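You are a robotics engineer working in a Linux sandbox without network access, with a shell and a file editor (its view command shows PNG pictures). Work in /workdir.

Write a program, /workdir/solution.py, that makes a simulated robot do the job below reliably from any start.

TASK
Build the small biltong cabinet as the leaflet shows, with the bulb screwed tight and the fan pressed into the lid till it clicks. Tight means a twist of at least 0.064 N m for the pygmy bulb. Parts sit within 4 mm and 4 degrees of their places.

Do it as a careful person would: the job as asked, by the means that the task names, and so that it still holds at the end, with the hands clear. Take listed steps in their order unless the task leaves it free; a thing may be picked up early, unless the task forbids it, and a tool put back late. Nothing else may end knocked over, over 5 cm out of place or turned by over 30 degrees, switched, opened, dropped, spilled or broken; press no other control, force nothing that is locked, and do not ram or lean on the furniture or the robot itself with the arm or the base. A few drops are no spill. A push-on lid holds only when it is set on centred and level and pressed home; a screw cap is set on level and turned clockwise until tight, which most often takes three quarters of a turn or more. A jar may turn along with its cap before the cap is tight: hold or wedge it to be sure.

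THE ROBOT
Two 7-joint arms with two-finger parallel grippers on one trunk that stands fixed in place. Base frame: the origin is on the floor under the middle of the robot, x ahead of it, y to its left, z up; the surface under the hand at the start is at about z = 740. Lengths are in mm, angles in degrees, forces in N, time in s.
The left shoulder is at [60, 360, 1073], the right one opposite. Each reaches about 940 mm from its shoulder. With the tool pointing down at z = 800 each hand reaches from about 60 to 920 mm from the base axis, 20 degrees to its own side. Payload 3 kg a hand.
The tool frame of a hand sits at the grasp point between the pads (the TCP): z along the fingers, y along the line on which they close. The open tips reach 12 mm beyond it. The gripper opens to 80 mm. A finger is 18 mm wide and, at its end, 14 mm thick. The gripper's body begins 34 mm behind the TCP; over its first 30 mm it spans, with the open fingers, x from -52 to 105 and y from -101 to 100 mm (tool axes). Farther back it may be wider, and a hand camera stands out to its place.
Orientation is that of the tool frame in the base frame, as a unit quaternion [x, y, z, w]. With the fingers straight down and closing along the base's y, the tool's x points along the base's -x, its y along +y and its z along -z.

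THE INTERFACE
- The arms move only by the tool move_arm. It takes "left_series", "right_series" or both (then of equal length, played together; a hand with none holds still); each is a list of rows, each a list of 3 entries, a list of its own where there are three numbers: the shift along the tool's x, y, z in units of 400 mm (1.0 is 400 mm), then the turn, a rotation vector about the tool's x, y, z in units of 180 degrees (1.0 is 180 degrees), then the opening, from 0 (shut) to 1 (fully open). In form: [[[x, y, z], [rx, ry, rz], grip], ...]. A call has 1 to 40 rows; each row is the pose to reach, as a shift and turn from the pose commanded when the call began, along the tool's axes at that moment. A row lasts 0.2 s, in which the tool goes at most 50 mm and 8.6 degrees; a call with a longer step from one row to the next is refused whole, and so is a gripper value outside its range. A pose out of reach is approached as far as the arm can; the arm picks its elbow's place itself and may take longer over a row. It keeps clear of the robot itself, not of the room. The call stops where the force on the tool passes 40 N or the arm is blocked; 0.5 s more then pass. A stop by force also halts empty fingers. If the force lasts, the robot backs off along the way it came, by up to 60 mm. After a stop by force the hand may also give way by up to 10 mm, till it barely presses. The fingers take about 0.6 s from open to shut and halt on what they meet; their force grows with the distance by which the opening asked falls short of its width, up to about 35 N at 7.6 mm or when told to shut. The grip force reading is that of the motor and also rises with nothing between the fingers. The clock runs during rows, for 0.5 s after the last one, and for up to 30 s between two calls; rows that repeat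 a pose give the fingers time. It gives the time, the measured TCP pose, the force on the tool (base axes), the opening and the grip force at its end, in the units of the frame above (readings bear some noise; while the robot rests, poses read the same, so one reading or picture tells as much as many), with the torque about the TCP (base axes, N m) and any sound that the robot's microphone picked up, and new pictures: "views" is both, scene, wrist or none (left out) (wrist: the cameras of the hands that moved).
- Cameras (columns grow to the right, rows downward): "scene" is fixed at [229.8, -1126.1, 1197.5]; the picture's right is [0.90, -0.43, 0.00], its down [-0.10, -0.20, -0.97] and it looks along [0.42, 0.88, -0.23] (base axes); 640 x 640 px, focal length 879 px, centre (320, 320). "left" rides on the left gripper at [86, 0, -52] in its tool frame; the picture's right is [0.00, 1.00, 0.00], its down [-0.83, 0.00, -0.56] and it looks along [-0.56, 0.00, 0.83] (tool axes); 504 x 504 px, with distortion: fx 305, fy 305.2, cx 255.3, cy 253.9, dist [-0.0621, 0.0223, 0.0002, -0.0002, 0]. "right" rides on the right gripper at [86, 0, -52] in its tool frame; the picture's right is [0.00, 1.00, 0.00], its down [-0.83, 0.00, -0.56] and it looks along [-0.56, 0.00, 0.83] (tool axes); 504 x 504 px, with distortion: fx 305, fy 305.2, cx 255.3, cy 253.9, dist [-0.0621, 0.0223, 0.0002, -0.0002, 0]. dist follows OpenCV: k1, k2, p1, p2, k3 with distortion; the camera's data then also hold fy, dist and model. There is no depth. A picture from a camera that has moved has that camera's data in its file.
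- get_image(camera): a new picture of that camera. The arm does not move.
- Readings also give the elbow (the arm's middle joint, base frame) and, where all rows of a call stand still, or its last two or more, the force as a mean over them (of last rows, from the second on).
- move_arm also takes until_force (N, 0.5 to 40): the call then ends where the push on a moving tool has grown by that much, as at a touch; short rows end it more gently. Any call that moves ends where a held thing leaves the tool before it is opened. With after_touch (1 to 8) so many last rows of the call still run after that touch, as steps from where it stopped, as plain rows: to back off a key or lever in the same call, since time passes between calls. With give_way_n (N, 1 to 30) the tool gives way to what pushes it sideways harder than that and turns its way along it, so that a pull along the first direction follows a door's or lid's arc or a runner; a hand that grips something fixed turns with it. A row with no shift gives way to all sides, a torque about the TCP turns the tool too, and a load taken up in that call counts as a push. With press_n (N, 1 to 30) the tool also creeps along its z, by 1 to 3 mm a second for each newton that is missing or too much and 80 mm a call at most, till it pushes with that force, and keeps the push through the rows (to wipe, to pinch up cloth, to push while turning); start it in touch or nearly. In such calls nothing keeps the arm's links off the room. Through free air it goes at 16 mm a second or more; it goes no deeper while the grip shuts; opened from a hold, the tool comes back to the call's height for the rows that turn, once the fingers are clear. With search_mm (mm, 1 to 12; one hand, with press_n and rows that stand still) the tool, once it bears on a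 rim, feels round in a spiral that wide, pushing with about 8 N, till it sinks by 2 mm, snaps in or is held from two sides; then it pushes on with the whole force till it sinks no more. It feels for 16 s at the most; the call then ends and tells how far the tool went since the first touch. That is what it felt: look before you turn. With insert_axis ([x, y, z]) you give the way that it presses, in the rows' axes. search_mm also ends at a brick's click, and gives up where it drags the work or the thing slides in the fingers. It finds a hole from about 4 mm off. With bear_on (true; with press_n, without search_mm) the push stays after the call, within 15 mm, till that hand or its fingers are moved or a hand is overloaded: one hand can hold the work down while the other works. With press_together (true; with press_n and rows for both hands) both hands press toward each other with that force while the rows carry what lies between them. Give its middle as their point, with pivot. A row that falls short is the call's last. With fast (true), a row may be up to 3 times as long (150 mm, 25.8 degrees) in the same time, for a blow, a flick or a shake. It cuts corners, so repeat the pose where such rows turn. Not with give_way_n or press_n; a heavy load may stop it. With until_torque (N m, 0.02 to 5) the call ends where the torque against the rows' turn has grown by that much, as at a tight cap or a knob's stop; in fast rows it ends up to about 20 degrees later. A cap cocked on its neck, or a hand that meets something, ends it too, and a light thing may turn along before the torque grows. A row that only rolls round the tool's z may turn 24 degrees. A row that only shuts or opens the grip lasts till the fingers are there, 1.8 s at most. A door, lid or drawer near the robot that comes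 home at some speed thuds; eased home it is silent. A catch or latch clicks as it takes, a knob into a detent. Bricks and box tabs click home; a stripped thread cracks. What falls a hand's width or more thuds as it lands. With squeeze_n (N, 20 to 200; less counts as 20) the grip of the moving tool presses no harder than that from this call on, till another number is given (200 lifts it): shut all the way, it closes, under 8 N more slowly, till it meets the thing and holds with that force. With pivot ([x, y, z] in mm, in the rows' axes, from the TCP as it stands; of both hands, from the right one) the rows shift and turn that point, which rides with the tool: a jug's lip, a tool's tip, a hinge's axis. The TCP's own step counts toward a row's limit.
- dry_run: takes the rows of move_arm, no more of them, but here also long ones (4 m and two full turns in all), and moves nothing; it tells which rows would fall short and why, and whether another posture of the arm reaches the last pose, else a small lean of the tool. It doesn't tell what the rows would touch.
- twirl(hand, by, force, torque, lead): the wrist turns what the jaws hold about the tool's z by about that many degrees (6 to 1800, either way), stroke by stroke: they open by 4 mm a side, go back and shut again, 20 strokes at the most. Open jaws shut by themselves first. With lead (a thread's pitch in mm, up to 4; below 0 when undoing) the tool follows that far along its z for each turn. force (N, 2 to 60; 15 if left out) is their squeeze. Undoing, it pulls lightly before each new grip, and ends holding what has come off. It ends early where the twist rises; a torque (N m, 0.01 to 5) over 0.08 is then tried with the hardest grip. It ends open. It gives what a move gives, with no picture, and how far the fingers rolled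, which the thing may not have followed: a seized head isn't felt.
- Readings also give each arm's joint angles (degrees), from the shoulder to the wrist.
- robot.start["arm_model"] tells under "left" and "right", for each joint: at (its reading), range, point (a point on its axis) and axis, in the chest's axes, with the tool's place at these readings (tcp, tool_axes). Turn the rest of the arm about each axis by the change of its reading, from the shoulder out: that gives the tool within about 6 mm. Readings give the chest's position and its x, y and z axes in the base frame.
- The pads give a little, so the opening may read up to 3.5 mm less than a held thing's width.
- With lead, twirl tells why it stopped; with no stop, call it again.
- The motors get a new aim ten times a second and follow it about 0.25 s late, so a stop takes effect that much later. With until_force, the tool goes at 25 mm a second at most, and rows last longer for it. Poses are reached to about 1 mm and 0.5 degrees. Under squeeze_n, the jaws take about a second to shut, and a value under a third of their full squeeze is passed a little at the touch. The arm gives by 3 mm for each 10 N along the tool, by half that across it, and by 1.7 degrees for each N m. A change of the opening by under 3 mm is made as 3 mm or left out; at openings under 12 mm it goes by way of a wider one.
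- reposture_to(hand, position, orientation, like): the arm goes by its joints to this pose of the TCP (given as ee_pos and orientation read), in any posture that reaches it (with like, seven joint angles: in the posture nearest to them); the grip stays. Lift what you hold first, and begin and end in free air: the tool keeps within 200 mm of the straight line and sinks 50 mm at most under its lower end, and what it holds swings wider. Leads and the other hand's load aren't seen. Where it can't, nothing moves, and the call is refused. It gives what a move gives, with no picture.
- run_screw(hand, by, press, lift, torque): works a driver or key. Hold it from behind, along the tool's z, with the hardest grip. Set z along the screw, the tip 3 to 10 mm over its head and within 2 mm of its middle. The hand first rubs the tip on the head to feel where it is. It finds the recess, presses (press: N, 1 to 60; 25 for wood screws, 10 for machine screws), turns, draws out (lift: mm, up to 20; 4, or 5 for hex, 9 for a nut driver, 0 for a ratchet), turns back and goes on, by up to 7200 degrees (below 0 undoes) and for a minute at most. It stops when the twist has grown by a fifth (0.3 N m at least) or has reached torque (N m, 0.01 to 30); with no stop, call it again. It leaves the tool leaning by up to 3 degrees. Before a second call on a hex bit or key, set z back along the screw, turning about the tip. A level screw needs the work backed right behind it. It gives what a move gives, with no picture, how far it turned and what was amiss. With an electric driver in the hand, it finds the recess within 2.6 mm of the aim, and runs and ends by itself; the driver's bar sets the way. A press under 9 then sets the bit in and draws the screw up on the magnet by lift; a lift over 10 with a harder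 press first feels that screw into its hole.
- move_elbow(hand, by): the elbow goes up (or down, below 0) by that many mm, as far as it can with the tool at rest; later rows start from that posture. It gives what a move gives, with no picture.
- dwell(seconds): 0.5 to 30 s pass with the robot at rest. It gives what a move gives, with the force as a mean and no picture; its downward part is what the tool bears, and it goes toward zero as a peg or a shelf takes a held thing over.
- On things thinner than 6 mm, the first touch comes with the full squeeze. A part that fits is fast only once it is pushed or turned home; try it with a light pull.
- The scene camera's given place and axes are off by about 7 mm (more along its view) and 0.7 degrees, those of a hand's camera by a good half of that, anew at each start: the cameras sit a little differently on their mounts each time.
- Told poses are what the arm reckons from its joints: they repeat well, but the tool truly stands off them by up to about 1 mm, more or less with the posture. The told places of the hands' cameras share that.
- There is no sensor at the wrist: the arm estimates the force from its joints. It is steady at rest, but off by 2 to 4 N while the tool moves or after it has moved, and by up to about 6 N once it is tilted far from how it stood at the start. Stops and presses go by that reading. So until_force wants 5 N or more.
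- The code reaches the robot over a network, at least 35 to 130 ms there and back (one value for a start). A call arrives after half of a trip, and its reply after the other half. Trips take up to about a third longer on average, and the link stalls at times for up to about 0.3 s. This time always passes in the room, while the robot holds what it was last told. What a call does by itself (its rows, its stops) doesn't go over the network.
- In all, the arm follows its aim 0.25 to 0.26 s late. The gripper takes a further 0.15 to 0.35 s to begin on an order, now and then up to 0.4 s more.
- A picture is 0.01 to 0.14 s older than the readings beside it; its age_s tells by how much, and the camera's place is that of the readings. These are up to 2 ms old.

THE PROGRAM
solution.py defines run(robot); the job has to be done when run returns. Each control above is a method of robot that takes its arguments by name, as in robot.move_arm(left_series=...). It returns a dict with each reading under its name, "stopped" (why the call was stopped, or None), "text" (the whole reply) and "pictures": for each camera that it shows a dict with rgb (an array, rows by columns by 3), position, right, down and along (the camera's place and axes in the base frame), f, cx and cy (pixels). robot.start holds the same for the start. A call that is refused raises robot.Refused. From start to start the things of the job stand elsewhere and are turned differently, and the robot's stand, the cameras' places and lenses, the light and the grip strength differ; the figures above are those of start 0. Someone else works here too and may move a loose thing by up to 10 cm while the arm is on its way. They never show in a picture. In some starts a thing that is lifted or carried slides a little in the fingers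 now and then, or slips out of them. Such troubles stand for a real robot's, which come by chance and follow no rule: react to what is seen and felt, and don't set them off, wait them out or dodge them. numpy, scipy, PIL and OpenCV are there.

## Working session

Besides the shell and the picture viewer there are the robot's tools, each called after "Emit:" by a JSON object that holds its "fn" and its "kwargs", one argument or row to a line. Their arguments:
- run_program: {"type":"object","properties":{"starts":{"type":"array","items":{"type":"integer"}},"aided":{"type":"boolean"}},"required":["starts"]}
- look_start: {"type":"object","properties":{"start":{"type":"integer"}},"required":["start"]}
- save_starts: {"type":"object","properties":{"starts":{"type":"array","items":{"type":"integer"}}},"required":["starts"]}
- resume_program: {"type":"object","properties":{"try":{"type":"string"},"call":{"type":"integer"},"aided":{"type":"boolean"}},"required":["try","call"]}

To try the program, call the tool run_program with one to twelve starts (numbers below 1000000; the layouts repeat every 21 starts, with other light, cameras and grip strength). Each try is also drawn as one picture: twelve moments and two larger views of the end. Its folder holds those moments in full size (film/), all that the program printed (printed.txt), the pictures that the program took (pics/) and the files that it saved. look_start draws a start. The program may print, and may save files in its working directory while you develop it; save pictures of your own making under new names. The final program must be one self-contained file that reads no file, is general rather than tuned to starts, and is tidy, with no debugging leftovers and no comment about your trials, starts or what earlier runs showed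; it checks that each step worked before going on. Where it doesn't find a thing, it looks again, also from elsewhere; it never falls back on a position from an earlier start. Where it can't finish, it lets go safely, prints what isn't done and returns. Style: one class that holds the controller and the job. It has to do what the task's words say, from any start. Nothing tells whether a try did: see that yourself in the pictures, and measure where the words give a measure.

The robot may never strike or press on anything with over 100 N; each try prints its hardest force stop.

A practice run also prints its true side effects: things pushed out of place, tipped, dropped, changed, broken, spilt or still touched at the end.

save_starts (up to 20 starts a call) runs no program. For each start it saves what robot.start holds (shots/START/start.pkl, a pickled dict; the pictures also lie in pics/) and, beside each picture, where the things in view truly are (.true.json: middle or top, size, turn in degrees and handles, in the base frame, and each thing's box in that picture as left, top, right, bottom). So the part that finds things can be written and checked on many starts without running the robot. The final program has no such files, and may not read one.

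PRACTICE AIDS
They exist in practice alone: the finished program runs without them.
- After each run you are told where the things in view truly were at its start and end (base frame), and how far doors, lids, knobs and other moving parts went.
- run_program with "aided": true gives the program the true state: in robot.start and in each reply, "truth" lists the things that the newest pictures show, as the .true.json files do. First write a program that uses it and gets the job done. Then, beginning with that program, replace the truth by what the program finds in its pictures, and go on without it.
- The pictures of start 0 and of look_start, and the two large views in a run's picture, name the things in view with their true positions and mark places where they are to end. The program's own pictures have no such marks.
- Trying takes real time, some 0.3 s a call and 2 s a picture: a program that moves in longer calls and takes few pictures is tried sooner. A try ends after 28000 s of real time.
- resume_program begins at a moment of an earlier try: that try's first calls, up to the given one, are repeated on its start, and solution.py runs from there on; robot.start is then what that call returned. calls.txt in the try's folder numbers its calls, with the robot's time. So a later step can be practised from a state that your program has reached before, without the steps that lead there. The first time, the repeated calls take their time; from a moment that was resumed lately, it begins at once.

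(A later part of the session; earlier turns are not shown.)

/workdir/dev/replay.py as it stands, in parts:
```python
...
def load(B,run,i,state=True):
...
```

```bash
cd /workdir; cat src/5_job.py
```

```text
    # ------------------------------------------------------------------ finding the parts

    def missing(self, part):
        """How many of a kind are neither built in nor known to lie somewhere."""
        needed = sum(name == part.name for name, _, _ in STEPS) or 1
        return needed - sum(other is part for other, _ in self.loose + self.built)

    def scan(self, view, parts):
        """Note the missing parts that a picture shows where nothing else is known to be."""
        for part in parts:
            if self.missing(part):
                for pose, quality in self.search(view, part, self.frame((0, 0, TABLE + part.rest)), self.missing(part)):
                    bulk = self.apply(pose, part.bulk)
                    free = all(np.mean(self.outside(at @ other.box, bulk) < 2) < 0.08 for other, at in self.things())
                    if quality > part.sure and free and self.missing(part):
                        self.loose.append((part, pose))

    def survey(self, parts):
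        """Look from one viewpoint after another till none of these parts is missing."""
        for hand, position, heading in VIEWPOINTS:
            if any(self.missing(part) for part in parts):
                self.travel(hand, self.frame(position) @ self.attitude(heading))
                self.scan(self.look(hand), parts)

    def landmark(self):
        """What shows best of the cabinet as far as it is built, and its place in it."""
        places = {part.name: place for part, place in self.built}
        if "lid" in places:
            return self.parts["lid"], places["lid"]
        return self.parts["base" if self.missing_in_cabinet("post") else "frame"], np.eye(4)

    def missing_in_cabinet(self, name):
        return sum(step[0] == name for step in STEPS) - sum(part.name == name for part, _ in self.built)

    def see_cabinet(self, view):
        """Measure anew where the cabinet stands. Tells whether the picture shows it about where it was."""
        part, place = self.landmark()
        pose, quality = self.fit(view, part, self.cabinet @ place, (7, 7, 2, 0, 0, 3))
        if quality > 0.8 * part.sure:
            self.cabinet = pose @ inv(place)
        return quality > 0.8 * part.sure

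    def find_cabinet(self, hand):
        """Look at the cabinet from above, from several sides if need be, and search for it if it was moved."""
        part, place = self.landmark()
        for turn in (0, 50, -50):
            attitude = self.attitude(self.bearing(hand, self.cabinet) + turn)
            self.travel(hand, self.aimed(hand, self.apply(self.cabinet @ place, (0, 0, part.top)), 250, attitude))
            view = self.look(hand)
            if self.see_cabinet(view):
                return
            built, self.built = self.built, []
            hits = self.search(view, part, self.frame((0, 0, (self.cabinet @ place)[2, 3])))
            self.built = built
            for pose, quality in hits[:1]:
                if quality > part.sure:
                    self.cabinet = self.nearest_turn(part, pose, self.cabinet @ place) @ inv(place)
                    return
        raise RuntimeError("the cabinet is not to be seen")

    def nearest_turn(self, part, pose, wanted):
        """Of the poses that look the same, the one that is turned most like the wanted one."""
        turn = self.yaw_of(inv(pose) @ wanted)
        return pose @ self.frame(turn=(0, 0, turn - self.wrapped(turn, part.symmetry or 1e-3)))

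    def calibrate(self, hand):
        """Find how a camera truly sits on its mount, from views of the base and of the hand's own pads."""
        base, views = self.parts["base"], []
        self.opening[hand] = 80
        self.find_cabinet(hand)
        for distance, heading, pitch, roll in CALIBRATION_VIEWS:
            attitude = self.attitude(self.bearing(hand, self.cabinet) + heading, pitch, roll)
            pose = self.in_reach(hand, self.aimed(hand, self.apply(self.cabinet, (0, 0, base.top)), distance, attitude))
            if self.clearance(pose, self.body_boxes(), self.obstacles(self.things())) > 30:
                self.go(hand, pose)
                views.append(self.look(hand))
        spread = np.array([10, 10, 2, 0, 0, 3, 8, 8, 8, 1.5, 1.5, 1.5])
        shape = self.moved(self.cabinet, base.shape)
        sights = [(view, shape, self.screens(view, base, self.cabinet), True) for view in views]
        x = self.refine(sights, self.cabinet, spread, (8, 5, 3, 2), np.zeros(12))
        sights += [(view, self.moved(view.tool, self.pad_borders(hand)), [], False) for view in views[:4]]
        x = self.refine(sights, self.cabinet, spread, (6, 4, 3, 2, 1.5), x)
        self.cabinet = self.cabinet @ self.frame(x[:3], x[3:6])
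        self.mount_error[hand] = self.mount_error[hand] @ self.frame(x[6:9], x[9:])

    # ------------------------------------------------------------------ picking up and letting go

    def choose_grasp(self, part, pose, things):
        """The easiest way to take a part that keeps clear of the other things; None if there is none."""
        offset, height, turn = part.grip
        axis, most = part.lean
        others, own = self.obstacles(things), self.apply(pose, part.bulk)
        ways = []
        for hand in part.hands:
            for heading in range(0, 360, turn):
                pivot = self.frame(turn=(0, 0, heading)) @ self.frame((-offset, 0, height))
                for lean in np.linspace(-most, most, 2 * (most // 3) + 1):
                    pitch, roll = lean * axis, lean * (1 - axis)
                    tool, shut = pivot @ self.attitude(0, pitch, roll), pivot @ self.attitude(0, pitch)
                    cost = self.strain(hand, pose @ tool, part.heading) + 8 * part.hands.index(hand) + 2 * abs(roll)
                    ways.append(SimpleNamespace(part=part, hand=hand, cost=cost, tool=tool, held=inv(shut),
                                                pivot=inv(shut) @ pivot))
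        best = SimpleNamespace(cost=1e3)
        for way in sorted(ways, key=lambda way: way.cost):
            if way.cost < best.cost:
                tool = pose @ way.tool
                gap = min(self.clearance(tool, self.body_boxes(), own) + 4,
                          self.clearance(tool, self.body_boxes(), others) - 5,
                          self.clearance(tool, [self.finger_box(part.jaws[1])], others) + 3)
                way.cost += 2 * max(0, 15 - gap) if gap > 4 else np.inf
                best = min(best, way, key=lambda way: way.cost)
        return best if best.cost < 1e3 else None

    def standoff(self, part):
        """How far from its grasp the hand stands to see a part whole."""
        return max(part.top - part.grip[1], 0) + 55 + 0.5 * norm(part.size[:2])

    def next_loose(self, part):
        """The nearest loose part of a kind, taken off the list."""
        if not any(other is part for other, _ in self.loose):
            self.survey([part])
        distances = {k: norm(pose[:3, 3] - SHOULDER[part.hands[0]])
                     for k, (other, pose) in enumerate(self.loose) if other is part}
        if not distances:
            raise RuntimeError(f"no {part.name} is to be seen")
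        return self.loose.pop(min(distances, key=distances.get))[1]

    def fetch(self, part):
        """Pick up a part, looking before the hand goes down and again before it shuts."""
        width, opening, squeeze = part.jaws
        for _ in range(6):
            pose = self.next_loose(part)
            way = self.choose_grasp(part, pose, self.things())
            if not way:
                raise RuntimeError(f"the {part.name} can't be reached")
            hand, back = way.hand, way.tool @ self.frame((0, 0, -self.standoff(part)))
            self.opening[hand] = opening
            self.travel(hand, pose @ back)
            view = self.look(hand)
            pose, quality = self.fit(view, part, pose, (12, 12, 1.5, 0, 0, 5))
            if quality > 0.8 * part.sure:
                if self.close_in(way, pose):
                    self.set_jaws(hand, 0, squeeze_n=squeeze)
                    if abs(self.width[hand] - width) < 3:
                        self.load, way.origin = way, pose
                        return self.go(hand, self.raised(self.tool[hand], 40), 15)
                    self.set_jaws(hand, opening)
                self.go(hand, self.in_reach(hand, pose @ back), 20)
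                view = self.look(hand)
            self.scan(view, [part])
        raise RuntimeError(f"the {part.name} can't be taken")

    def close_in(self, way, pose):
        """Bring the open fingers round a part. Tells whether they got there and it still stands between them."""
        hand, part, grasp = way.hand, way.part, pose @ way.tool
        self.go(hand, self.in_reach(hand, grasp @ self.frame((0, 0, -self.standoff(part)))))
        self.move(hand, grasp @ self.frame((0, 0, -max(part.top - part.grip[1], 0) - 22)), 5, until_force=8)
        self.move(hand, grasp, 4, until_force=8)
        if norm(self.tool[hand][:3, 3] - grasp[:3, 3]) > 4:
            return False
        return part.rest > 0 or self.fit(self.look(hand), part, pose, (5, 5, 2, 0, 0, 2))[1] > 0.5 * part.sure

    def see_load(self, view):
        """Measure how the load lies in the fingers."""
        load = self.load
        for slide in (1, 3):
            spread = np.array(load.part.play) * (slide, 1, slide, 1, slide, 1)
            pose, quality = self.fit(view, load.part, view.tool @ load.held, spread, view.tool @ load.pivot)
            if quality > 0.6 * load.part.sure:
                load.held = inv(view.tool) @ pose
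                return
        raise RuntimeError(f"the {load.part.name} is askew in the fingers")

    def load_pose(self):
        return self.tool[self.load.hand] @ self.load.held

    def sink(self, seat, height, force, step=2):
        """Lower the load to a height over its seat, or till it touches. Tells the height that it got to."""
        hand = self.load.hand
        drop = self.load_pose()[2, 3] - seat[2, 3] - height
        if drop > 0:
            self.move(hand, self.raised(self.tool[hand], -drop), step, until_force=force)
        return self.load_pose()[2, 3] - seat[2, 3]

    def let_go(self):
        """Open, and rise to where the camera sees the part."""
        hand, part, self.load = self.load.hand, self.load.part, None
        self.set_jaws(hand, part.jaws[1])
        self.go(hand, self.raised(self.tool[hand], 35), 12)
        self.go(hand, self.in_reach(hand, self.raised(self.tool[hand], self.standoff(part) - 35)))

    def put_down(self, place):
        """Stand the load at a place."""
        load = self.load
        place = self.easiest_turn(place)
        self.travel(load.hand, self.raised(place, 40) @ inv(load.held))
        self.see_load(self.look(load.hand))
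        for height in (40, HOVER + 4):
            self.go(load.hand, self.raised(place, height) @ inv(load.held), 15)
        if self.sink(place, -4, 7) > 5:
            raise RuntimeError(f"something is in the way of the {load.part.name}")
        self.let_go()
        return place

    # ------------------------------------------------------------------ fitting a part

    def easiest_turn(self, seat):
        """Of the ways round in which the load fits its seat, the one that suits the arm."""
        load = self.load
        seats = [seat @ self.frame(turn=(0, 0, turn)) for turn in range(0, 360, load.part.symmetry or 10)]
        return min(seats, key=lambda seat: self.strain(load.hand, seat @ inv(load.held), load.part.heading))

    def between_supports(self, view, part, seat):
        """A seat, corrected by where the two posts or panels that take the part's ends truly stand."""
        kind, support = ("end panel", "end panel") if part.name == "rod" else ("post", "post top")
        poses = [pose for other, pose in self.things() if other.name == kind]
        poses = sorted(poses, key=lambda pose: norm(pose[:2, 3] - seat[:2, 3]))[:2]
        shifts = []
        for pose in poses:
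            found, quality = self.fit(view, self.parts[support], pose, (2, 2, 0, 0, 0, 0))
            shifts.append((found - pose)[:3, 3] * (quality > 0.8 * self.parts[support].sure))
        span = poses[1][:3, 3] - poses[0][:3, 3]
        turn = np.degrees(np.cross(span, shifts[1] - shifts[0])[2] / (span @ span))
        return self.frame(np.mean(shifts, axis=0)) @ seat @ self.frame(turn=(0, 0, turn))

    def inspect(self, place):
        """Carry the load to where the camera sees both it and the cabinet; measure both, and tell the seat."""
        load = self.load
        outward, up = load.part.overlook
        for _ in range(3):
            aside = self.frame(outward * self.unit(place[:3, 3] * (1, 1, 0)) + (0, 0, up))
            self.travel(load.hand, self.cabinet @ aside @ place @ inv(load.held))
            view = self.look(load.hand)
            self.see_load(view)
            if load.part.name == "lid":
                return self.cabinet @ place
            if self.see_cabinet(view):
                if load.part.name in ("end panel", "clear panel", "rod"):
                    return self.between_supports(view, load.part, self.cabinet @ place)
                return self.cabinet @ place
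            self.find_cabinet(load.hand)
        raise RuntimeError("the cabinet is hidden")

    def line_up(self, seat):
        """Bring the load true over its seat. Each correction ends going down, as the insertion will."""
        hand, part = self.load.hand, self.load.part
        over = self.raised(seat, part.rim + HOVER)
        self.go(hand, self.raised(over, max(0, self.load_pose()[2, 3] - over[2, 3])) @ inv(self.load.held))
        self.go(hand, self.raised(over, 3) @ inv(self.load.held), 20)
        ends = np.array([(-1, 0, 0), (1, 0, 0)]) * part.size[0] * (part.symmetry > 0)
        for attempt in range(6):
            pose = self.load_pose()
            turn = self.turn_of(over @ inv(pose))
            if attempt and np.abs(self.apply(over, ends) - self.apply(pose, ends))[:, :2].max() < part.tolerance:
                return
            turn *= np.abs(turn) > (0.35, 0.35, 0.1 if part.symmetry else 5)
            goal = self.frame(over[:3, 3], turn) @ self.frame(-pose[:3, 3]) @ self.tool[hand]
            self.play(hand, [self.raised(goal, height) for height in (6, 10, 7, 4, 2, 0)])

    def engages(self, seat):
        """Lower the load past the rim of its seat. Tells whether it went in."""
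        part = self.load.part
        height = self.sink(seat, part.rim - 6, 7, 1.5)
        if height < part.rim - 2.5 and part.rim > 100:
            self.see_load(self.look(self.load.hand))
            ends = self.apply(inv(seat) @ self.load_pose(), [(-part.size[0], 0, 0), (part.size[0], 0, 0)])
            height = ends[:, 2].max()
        return height < part.rim - 2.5

    def slides_home(self, seat):
        """Lower an engaged load to its stop, with more force where it sticks."""
        part = self.load.part
        for force in (8, 12, 18):
            self.sink(seat, part.stop + 12, force, 4)
            height = self.sink(seat, part.stop - 5, force, 1.5) - part.stop
            if height < 2.5:
                break
        return height < 8

    def set_in(self, place):
        """Set the load into its place, aiming anew and a little aside after each miss. Tells the seat."""
        hand, part = self.load.hand, self.load.part
        place = inv(self.cabinet) @ self.easiest_turn(self.cabinet @ place)
        for aside in ((0, 0), (0, 0), (1, 0), (-1, 0), (0, 1), (0, -1), (2, 0), (-2, 0), (0, 2), (0, -2)):
            seat = self.inspect(place)
            self.line_up(seat @ self.frame(1.5 * part.tolerance * np.array((*aside, 0))))
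            if self.engages(seat) and self.slides_home(seat):
                return seat
            self.go(hand, self.raised(self.tool[hand], seat[2, 3] + part.rim + 15 - self.load_pose()[2, 3]), 10)
        raise RuntimeError(f"the {part.name} doesn't go in")

    def screw_tight(self):
        """Turn the bulb in till a twist well over the one asked for no longer moves it."""
        load = self.load
        self.play(load.hand, [self.tool[load.hand]] * 3, press_n=6)
        self.load, tight = None, 0
        for _ in range(6):
            reply = self.call("twirl", hand=load.hand, by=90 if tight else 720, force=15, torque=0.15, lead=2.8)
            tight = tight + 1 if "rose to the torque" in reply["text"] else 0
            if tight == 2:
                break
        self.load = load
        return tight == 2

    def press_till_click(self, seat):
        for force in (14, 22, 30):
            if not self.clicked():
                self.sink(seat, -14, force, 1.5)

    def clicked(self):
        return "snap" in self.sounds or "click" in self.sounds

    def press_from_above(self, hand, part, pose, force):
        """Push a part that stands in its place down with the shut fingertips."""
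        self.set_jaws(hand, 0)
        above = self.frame(self.apply(pose, (0, 0, part.top + 22))) @ self.attitude(self.split(hand, self.tool[hand])[5])
        self.go(hand, self.raised(above, 20))
        self.move(hand, self.raised(above, -32), 1.5, until_force=force)
        self.go(hand, self.in_reach(hand, self.raised(above, self.standoff(part) - 30)), 20)
        self.set_jaws(hand, part.jaws[1])

    def offset_from(self, hand, part, seat):
        """Look at a part that was let go: its pose, and how far its furthest corner is from where it belongs."""
        pose, quality = self.fit(self.look(hand), part, seat, (2, 2, 10, 1, 1, 3))
        offsets = norm(self.apply(pose, part.bulk) - self.apply(seat, part.bulk), axis=1)
        return pose, offsets.mean() if quality > 0.6 * part.sure else np.inf

    def install(self, part, place):
        """One of the leaflet's steps, checked by eye."""
        if part.name == "lid":
            self.find_cabinet(part.hands[0])
        self.fetch(part)
        hand, self.sounds = self.load.hand, ""
        seat = self.set_in(place)
        fast = True
        if part.name == "bulb":
            fast = self.screw_tight()
        if part.name == "fan":
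            self.press_till_click(seat)
        self.let_go()
        if part.name == "fan":
            if not self.clicked():
                self.press_from_above(hand, part, seat, 30)
            fast = self.clicked()
        pose, offset = self.offset_from(hand, part, seat)
        if 3 < offset < 12 and part.top > 100:
            self.press_from_above(hand, part, pose, 15)
            pose, offset = self.offset_from(hand, part, seat)
        if offset > 3.5 or not fast:
            raise RuntimeError(f"the {part.name} doesn't sit right")
        self.built.append((part, place))

    # ------------------------------------------------------------------ the job

    def clear_site(self, margin):
        """Put the fan aside if it lies within so much of the cabinet's site."""
        fan, site = self.parts["fan"], self.frame((*SITE, TABLE)) @ self.parts["base"].box
        if all(self.outside(site, pose[:3, 3]) < margin for part, pose in self.loose if part is fan):
            self.fetch(fan)
            self.loose.append((fan, self.put_down(self.frame((*SIDING, TABLE)))))

    def place_base(self):
        base = self.parts["base"]
        self.fetch(base)
        self.cabinet = self.nearest_turn(base, self.put_down(self.frame((*SITE, TABLE))), np.eye(4))
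        self.built.append((base, np.eye(4)))

    def attempt(self, action, *arguments):
        """Carry out a step; after a setback, start it afresh."""
        for remaining in (3, 2, 1, 0):
            try:
                return action(*arguments)
            except RuntimeError as setback:
                print(f"Setback: {setback}.")
                self.free_hands()
                if not remaining:
                    raise

    def free_hands(self):
        """Put a load back where it came from, and rise."""
        if self.load:
            part, origin = self.load.part, self.load.origin
            self.loose.append((part, self.put_down(origin)))
        for hand in SHOULDER:
            self.park(hand)

    def build(self):
        try:
            self.survey([part for part in self.parts.values() if part.name in HANDLING])
            self.attempt(self.clear_site, 40)
            self.attempt(self.place_base)
            for hand in SHOULDER:
                self.attempt(self.calibrate, hand)
            for name, position, turn in STEPS:
                if name == "post":
                    self.attempt(self.clear_site, 150)  # the hand needs that much room beside the posts
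                self.attempt(self.install, self.parts[name], self.frame(position, (0, 0, turn)))
            self.free_hands()
            print("The cabinet is built.")
        except RuntimeError as setback:
            left = (["base"] + [name for name, _, _ in STEPS])[len(self.built):]
            print(f"Stopped, as {setback}. Not done: {', '.join(left)}.")


def run(robot):
    CabinetBuilder(robot).build()
```

```bash
cd /workdir; cat dev/harness.py dev/mk.sh dev/replay.py dev/mont.py; cat dev/smoke.py; nproc; free -g; ls runs/022_start1 shots | head -80
```

```text
# ---------------- dev harness
import pickle, time, traceback, sys
np.set_printoptions(precision=1, suppress=True, linewidth=220)
NAMES={'cabinet base':'base','pygmy bulb':'bulb','slotted drip shield':'shield','grooved post':'post','notched end panel':'end panel','clear wide panel':'clear panel','hanging rod':'rod','cabinet lid':'lid','blue fan':'fan'}
class Spy:
    def __init__(s, r): s.r=r; s.start=r.start; s.Refused=r.Refused; s.n=0; s.truth=None; s.t=0
    def __getattr__(s, k):
        def f(**kw):
            rep=getattr(s.r,k)(**kw); s.n+=1; s.t=rep.get('t',s.t)
            if k=='get_image': s.truth=rep.get('truth'); s.pic=rep['pictures'][kw['camera']]
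            else:
                h='left' if 'left_series' in kw or kw.get('hand')=='left' else 'right'
                if rep.get('heard'): print(f'   [{s.n}] HEARD',rep['heard'])
                if rep['stopped'] and 'as much as was asked' not in rep['stopped']: print(f'   [{s.n}] STOP',rep['stopped'][:200],rep[h+'_ee_pos'],rep[h+'_gripper_width'])
                if k=='twirl': print('   twirl',rep.get('fingers rolled'),rep[h+'_ee_pos'])
                s.last=rep
            return rep
        return f
class Dev(CabinetBuilder):
    nv=0; depth=0
    def look(s, hand):
        v=super().look(hand); s.nv+=1; v.id=s.nv; v.truth=s.robot.truth
        cv2.imwrite(f'v{v.id:03d}.png', v.rgb.astype(np.uint8)[:,:,::-1])
        pickle.dump(dict({k:x for k,x in vars(v).items() if k not in('rgb','chroma')},grey=s.grey[hand],mount_error=dict(s.mount_error),width=dict(s.width),loose=[(p.name,P) for p,P in s.loose],built=[(p.name,P) for p,P in s.built],cabinet=s.cabinet,load=s.load and dict(vars(s.load),part=s.load.part.name),call=s.robot.n),open(f'v{v.id:03d}.pkl','wb'))
        return v
    def vs(s, view, part, pose):
        n={'post top':'post'}.get(part.name,part.name)
        tr=[t for t in view.truth or [] if NAMES.get(t['name'])==n]
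        if not tr: return ''
        zc={'base':28.5,'lid':16,'shield':38.5}.get(n,part.box[2,3]); c=s.apply(pose,(0,0,zc))
        t=min(tr,key=lambda t:norm(c-t['centre']))
        return f"err {c-t['centre']} tilt {t['tilt']}"+(f" dyaw {s.wrapped(s.yaw_of(pose)-t['yaw'],90):.1f}" if part.symmetry else '')
    def fit(s, view, part, pose, spread, pivot=None, maps=None):
        P,q=super().fit(view,part,pose,spread,pivot,maps)
        pv=pose if pivot is None else pivot; d=inv(pv)@P@inv(pose)@pv
        pickle.dump((view.id,sys._getframe(1).f_code.co_name,part.name,pose,spread,pivot,P,q),open('fits.pkl','ab'))
        if maps is None: print(f'   v{view.id} {sys._getframe(1).f_code.co_name} {part.name} q{q:.2f} at {P[:3,3]} d {d[:3,3]} {s.turn_of(d)}',s.vs(view,part,P))
        return P,q
    def search(s, view, part, rest, count=1):
        t0=time.process_time(); F=super().search(view,part,rest,count)
        print(f'   v{view.id} search {part.name} {time.process_time()-t0:.0f}s',' '.join(f'{q:.2f}({P[0,3]:.0f},{P[1,3]:.0f})' for P,q in F)); return F
    def choose_grasp(s, part, pose, things):
        w=super().choose_grasp(part,pose,things)
        if w: st=s.split(w.hand,pose@w.tool); print(f'   grasp {part.name} {w.hand} {st} cost {w.cost:.0f} over {s.overreach(w.hand,pose@w.tool):.0f}')
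        else: print('   no grasp',part.name,pose[:3,3])
        return w
    def sink(s, seat, height, force, step=2):
        h=super().sink(seat,height,force,step)
        if step<4: print(f'   sink to {height:.1f} F{force}: {h:.1f}',(inv(seat)@s.load_pose())[:2,3],bool(s.robot.last['stopped']),s.robot.last[s.load.hand+'_ft_force'])
        return h
    def line_up(s, seat):
        n=s.robot.n; super().line_up(seat); d=inv(seat)@s.load_pose(); print(f'   lined up in {s.robot.n-n}',d[:3,3].round(2).tolist(),s.turn_of(d).round(2).tolist())
    def calibrate(s, hand):
        super().calibrate(hand); m=s.mount_error[hand]; print('   mount',hand,m[:3,3].round(2).tolist(),s.turn_of(m).round(2).tolist(),'cab',s.cabinet[:3,3],round(s.yaw_of(s.cabinet),2))
    def attempt(s, action, *a):
        print(f'== [{s.robot.n}] t={s.robot.t:.0f} real={time.time()-T0:.0f}',action.__name__,a and getattr(a[0],'name',a[0]))
        return super().attempt(action,*a)
def run(robot):
    global T0; T0=time.time()
    try: Dev(Spy(robot)).build()
    except Exception: traceback.print_exc(file=sys.stdout)
#!/bin/bash
cd /workdir; cat src/[1-5]_*.py > solution.py
[ "$1" = final ] || cat dev/harness.py >> solution.py
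python3 -m py_compile solution.py && wc -l solution.py
from t1 import *
def base():
    st=pickle.load(open('/workdir/shots/0/start.pkl','rb')); return CabinetBuilder(fake(st))
def load(B,run,i,state=True):
    d=pickle.load(open(f'/workdir/runs/{run}/v{i:03d}.pkl','rb')); v=NS(**d)
    v.rgb=cv2.imread(f'/workdir/runs/{run}/v{i:03d}.png')[:,:,::-1].astype(np.float32)
    logs=np.log(cv2.GaussianBlur(v.rgb,(0,0),1.0)+4); v.chroma=logs[...,:2]-logs[...,1:]-v.grey
    B.mount_error=d['mount_error']; B.width=d['width']; B.tool[v.hand]=v.tool; v.gripper=B.own_boxes(v.hand)
    if state:
        B.loose=[(B.parts[n],P) for n,P in d['loose']]; B.built=[(B.parts[n],P) for n,P in d['built']]; B.cabinet=d['cabinet']
        B.load=d['load'] and NS(**dict(d['load'],part=B.parts[d['load']['part']]))
    return v
def fits(run):
    f=open(f'/workdir/runs/{run}/fits.pkl','rb'); out=[]
    while True:
        try: out.append(pickle.load(f))
        except EOFError: return out
def draw(B,v,items,size=504,crop=False,txt=''):
    im=v.rgb.astype(np.uint8).copy(); U=[]
    for part,pose in items:
        P,a,_=B.outline(v,B.moved(pose,part.shape),B.screens(v,part,pose)); U.append(B.project(v,P))
    A=np.concatenate(U) if U else np.zeros((0,2)); c=np.array([252,252.]); r=252
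    if crop and len(A): c=(A.min(0)+A.max(0))/2; r=min(252,np.ptp(A,axis=0).max()/2+20)
    k=size/(2*r); im=cv2.warpAffine(im,np.array([[k,0,size/2-k*c[0]],[0,k,size/2-k*c[1]]]),(size,size),flags=cv2.INTER_CUBIC)
    for n,u in enumerate(U):
        for p in (u-c)*k+size/2: cv2.circle(im,(int(p[0]*16),int(p[1]*16)),12,[(0,255,0),(255,0,255),(0,255,255)][n%3],-1,cv2.LINE_AA,4)
    cv2.putText(im,txt,(4,14),0,0.45,(255,255,0),1); return im
def grid(ims,cols,out='/tmp/m.png'):
    ims=list(ims)
    while len(ims)%cols: ims.append(np.zeros_like(ims[0]))
    cv2.imwrite(out,np.vstack([np.hstack(ims[i:i+cols]) for i in range(0,len(ims),cols)])[:,:,::-1])
import cv2,numpy as np,sys
# usage: mont.py out scale cols files...
out,sc,cols=sys.argv[1],float(sys.argv[2]),int(sys.argv[3])
ims=[]
for f in sys.argv[4:]:
    i=cv2.imread(f)
    if i.shape[0]==640 and any(cv2.imread(g).shape[0]==504 for g in sys.argv[4:]): i=cv2.resize(i,(504,504),interpolation=cv2.INTER_AREA)
    i=cv2.resize(i,None,fx=sc,fy=sc,interpolation=cv2.INTER_CUBIC)
    cv2.putText(i,f.split('/')[-1],(5,15),0,0.5,(0,255,255),1)
    ims.append(i)
while len(ims)%cols: ims.append(np.zeros_like(ims[0]))
cv2.imwrite(out,np.vstack([np.hstack(ims[i:i+cols]) for i in range(0,len(ims),cols)]))
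from t1 import *
class Fake:
    class Refused(Exception): pass
    def __init__(s,st):
        s.start=st; s.B=None; s.n=0; s.rows=0; s.worst=-99; s.roll=0
        s.T={h:CabinetBuilder.frame(st[h+'_ee_pos'],Rotation.from_quat(st[h+'_orientation']).as_rotvec(degrees=True)) for h in SHOULDER}; s.w={h:80 for h in SHOULDER}
        s.M={h:inv(s.T[h])@CabinetBuilder.camera_pose(CabinetBuilder,st['pictures'][h]) for h in SHOULDER}
    def rep(s,**k):
        r=dict(stopped=None,text='rose to the torque',heard='snap')
        for h in SHOULDER: r.update({h+'_ee_pos':s.T[h][:3,3].tolist(),h+'_orientation':Rotation.from_matrix(s.T[h][:3,:3]).as_quat().tolist(),h+'_gripper_width':s.w[h]})
        return r
    def move_arm(s,**k):
        h='left' if 'left_series' in k else 'right'; rows=k[h+'_series']; assert 1<=len(rows)<=40; json.dumps(k); s.n+=1; s.rows+=len(rows); T0=s.T[h]
        for d,r,g in rows:
            T=T0@s.B.frame(np.array(d)*400,np.array(r)*180); D=inv(s.T[h])@T
            assert norm(D[:3,3])<=50 and norm(s.B.turn_of(D))<=8.6,(D,h); assert 0<=g<=1
            s.T[h]=T; s.worst=max(s.worst,s.B.overreach(h,T)); s.roll=max(s.roll,abs(s.B.split(h,T)[5]-s.B.bearing(h,T)-ROLL_MIDDLE[h]))
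        s.w[h]=g*80 if g>0 else s.B.cur.jaws[0]
        return s.rep()
    def twirl(s,**k): s.w[k['hand']]=41; return s.rep()
    def get_image(s,camera):
        C=s.T[camera]@s.M[camera]; p=dict(s.start['pictures'][camera],position=C[:3,3],right=C[:3,0],down=C[:3,1],along=C[:3,2]); s.pics=getattr(s,'pics',0)+1; return {'pictures':{camera:p}}
class S(CabinetBuilder):
    def fit(s,view,part,pose,spread,pivot=None,maps=None):
        n=len(s.outline(view,s.moved(pose,part.shape),s.screens(view,part,pose))[0])
        if V or n<25: print('   ',sys._getframe(1).f_code.co_name,part.name,n,s.split(view.hand,view.tool))
        return pose,1.
    def refine(s,*a): return np.zeros(12)
    def search(s,view,part,rest,count=1):
        return [(s.frame(t['centre'][:2]+[0],(0,0,t['yaw']+OFF.get(part.name,90)))@rest,1.) for t in s.truth if NAMES.get(t['name'])==part.name]
    def fetch(s,part): s.cur=part; super().fetch(part); V and print('fetch',part.name,s.split(s.load.hand,s.tool[s.load.hand]))
    def choose_grasp(s,part,pose,things):
        w=super().choose_grasp(part,pose,things)
        if part.name in('base','shield','lid','fan') or not w: s.log.append(f"{part.name}:"+(f"{w.hand[0]}{s.split(w.hand,pose@w.tool)[5]:.0f}/{norm(s.split(w.hand,pose@w.tool)[3:5]):.0f}/c{w.cost:.0f}" if w else 'NONE'))
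        return w
OFF={'rod':0,'end panel':0,'clear panel':0}
V=sys.argv[1]=='v'
for k in map(int,sys.argv[2:]):
    st=pickle.load(open(f'/workdir/shots/{k}/start.pkl','rb')); R=Fake(st); B=R.B=S(R); B.log=[]
    B.truth=json.load(open(f'/workdir/shots/{k}/pics/000_scene.true.json'))['things']
    t0=time.time(); B.build(); print(k,R.n,R.rows,R.pics,'over %.0f roll %.0f'%(R.worst,R.roll),'%.0fs'%(time.time()-t0),*B.log)
2
               total        used        free      shared  buff/cache   available
Mem:               3           0           3           0           0           3
Swap:              0           0           0
runs/022_start1:
calls.txt
film
film.png
pics
printed.txt
solution.py
v001.pkl
v001.png
v002.pkl
v002.png
v003.pkl
v003.png
v004.pkl
v004.png
v005.pkl
v005.png
v006.pkl
v006.png
v007.pkl
v007.png
v008.pkl
v008.png
v009.pkl
v009.png
v010.pkl
v010.png
v011.pkl
v011.png
v012.pkl
v012.png
v013.pkl
v013.png

shots:
0
1
10
11
12
13
14
15
16
17
18
19
2
3
4
5
6
7
8
9
```

View /workdir/start0/pics/000_scene.png

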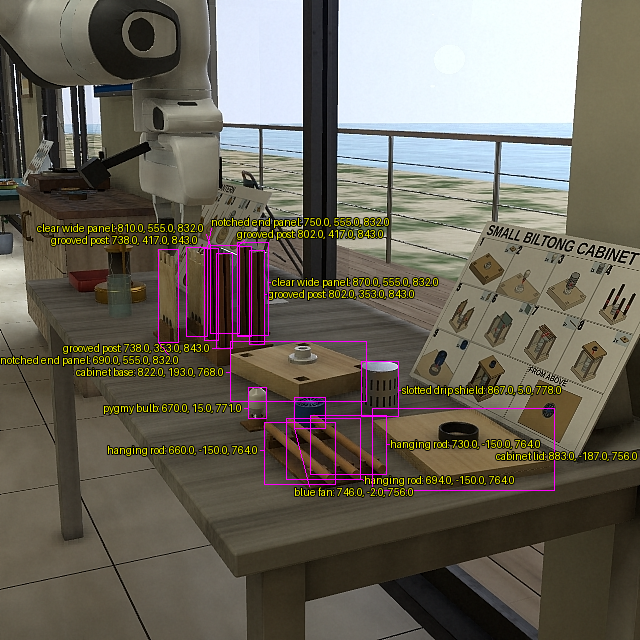

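```bash
cd /workdir; cat dev/t1.py | head -30; python3 dev/mont.py /tmp/m.png 0.75 5 runs/022_start7/v0*.png; python3 - <<'E'
import pickle
d=pickle.load(open('/workdir/runs/022_start7/v001.pkl','rb'))
for t in d['truth']: print(t)
E
```

```text
import sys,glob,pickle,json,time,numpy as np,cv2
from types import SimpleNamespace as NS
np.set_printoptions(precision=2,suppress=True,linewidth=200)
exec(''.join(open(f).read() for f in sorted(glob.glob('/workdir/src/[1-5]_*.py'))))
NAMES={'cabinet base':'base','pygmy bulb':'bulb','slotted drip shield':'shield','grooved post':'post','notched end panel':'end panel','clear wide panel':'clear panel','hanging rod':'rod','cabinet lid':'lid','blue fan':'fan'}
def fake(st): return NS(start=st,get_image=lambda camera:{'pictures':st['pictures']})
if __name__=='__main__':
  h=sys.argv[1]; names=sys.argv[2].split(',')
  for s in map(int,sys.argv[3:]):
    st=pickle.load(open(f'/workdir/shots/{s}/start.pkl','rb')); B=CabinetBuilder(fake(st)); v=B.look(h)
    T=json.load(open(f'/workdir/shots/{s}/pics/000_scene.true.json'))['things']
    for n in names:
        p=B.parts[n]; t0=time.time(); tr=[t for t in T if NAMES.get(t['name'])==n]
        F=B.search(v,p,B.frame((0,0,p.rest)),len(tr)); out=[]
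        for P,q in F:
            d=min((P[:2,3]-t['centre'][:2] for t in tr),key=np.linalg.norm)
            out.append('%s%.2f(%.0f,%.0f)'%('*' if np.linalg.norm(d)<12 else '',q,*(d if np.linalg.norm(d)<12 else P[:2,3])))
        print(s,n,'%.1fs'%(time.time()-t0),' '.join(out))
{'name': 'cabinet base', 'centre': [812.0, 190.0, 768.0], 'size': [212.0, 162.0, 57.0], 'yaw': -77.0, 'tilt': 0, 'foot_top_z': [740.0, 797.0]}
{'name': 'grooved post', 'centre': [738.0, 417.0, 843.0], 'size': [20.0, 20.0, 195.0], 'yaw': -90.0, 'tilt': 0, 'foot_top_z': [746.0, 941.0]}
{'name': 'grooved post', 'centre': [738.0, 353.0, 843.0], 'size': [20.0, 20.0, 195.0], 'yaw': -90.0, 'tilt': 0, 'foot_top_z': [746.0, 941.0]}
{'name': 'grooved post', 'centre': [802.0, 417.0, 843.0], 'size': [20.0, 20.0, 195.0], 'yaw': -90.0, 'tilt': 0, 'foot_top_z': [746.0, 941.0]}
{'name': 'grooved post', 'centre': [802.0, 353.0, 843.0], 'size': [20.0, 20.0, 195.0], 'yaw': -90.0, 'tilt': 0, 'foot_top_z': [746.0, 941.0]}
{'name': 'clear wide panel', 'centre': [810.0, 555.0, 832.0], 'size': [160.0, 4.0, 168.0], 'yaw': -90.0, 'tilt': 0, 'foot_top_z': [748.0, 916.0]}
{'name': 'notched end panel', 'centre': [690.0, 555.0, 832.0], 'size': [110.0, 4.0, 168.0], 'yaw': -90.0, 'tilt': 0, 'foot_top_z': [748.0, 916.0]}
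{'name': 'clear wide panel', 'centre': [870.0, 555.0, 832.0], 'size': [160.0, 4.0, 168.0], 'yaw': -90.0, 'tilt': 0, 'foot_top_z': [748.0, 916.0]}
{'name': 'notched end panel', 'centre': [750.0, 555.0, 832.0], 'size': [110.0, 4.0, 168.0], 'yaw': -90.0, 'tilt': 0, 'foot_top_z': [748.0, 916.0]}
{'name': 'hanging rod', 'centre': [660.0, -150.0, 764.0], 'size': [200.0, 12.0, 12.0], 'yaw': -90.0, 'tilt': 9, 'foot_top_z': [757.0, 771.0]}
{'name': 'hanging rod', 'centre': [694.0, -150.0, 764.0], 'size': [200.0, 12.0, 12.0], 'yaw': -90.0, 'tilt': 9, 'foot_top_z': [757.0, 771.0]}
{'name': 'hanging rod', 'centre': [730.0, -150.0, 764.0], 'size': [200.0, 12.0, 12.0], 'yaw': -90.0, 'tilt': 9, 'foot_top_z': [757.0, 771.0]}
{'name': 'slotted drip shield', 'centre': [860.0, -17.0, 778.0], 'size': [56.0, 56.0, 77.0], 'yaw': -98.0, 'tilt': 0, 'foot_top_z': [740.0, 817.0]}
{'name': 'cabinet lid', 'centre': [876.0, -179.0, 756.0], 'size': [212.0, 162.0, 32.0], 'yaw': -90.0, 'tilt': 0, 'foot_top_z': [740.0, 772.0]}
{'name': 'pygmy bulb', 'centre': [670.0, 15.0, 771.0], 'size': [27.0, 27.0, 55.0], 'yaw': -90.0, 'tilt': 0, 'foot_top_z': [744.0, 799.0]}
{'name': 'blue fan', 'centre': [645.0, 109.0, 756.0], 'size': [46.0, 46.0, 32.0], 'yaw': -68.0, 'tilt': 0, 'foot_top_z': [740.0, 772.0]}
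```

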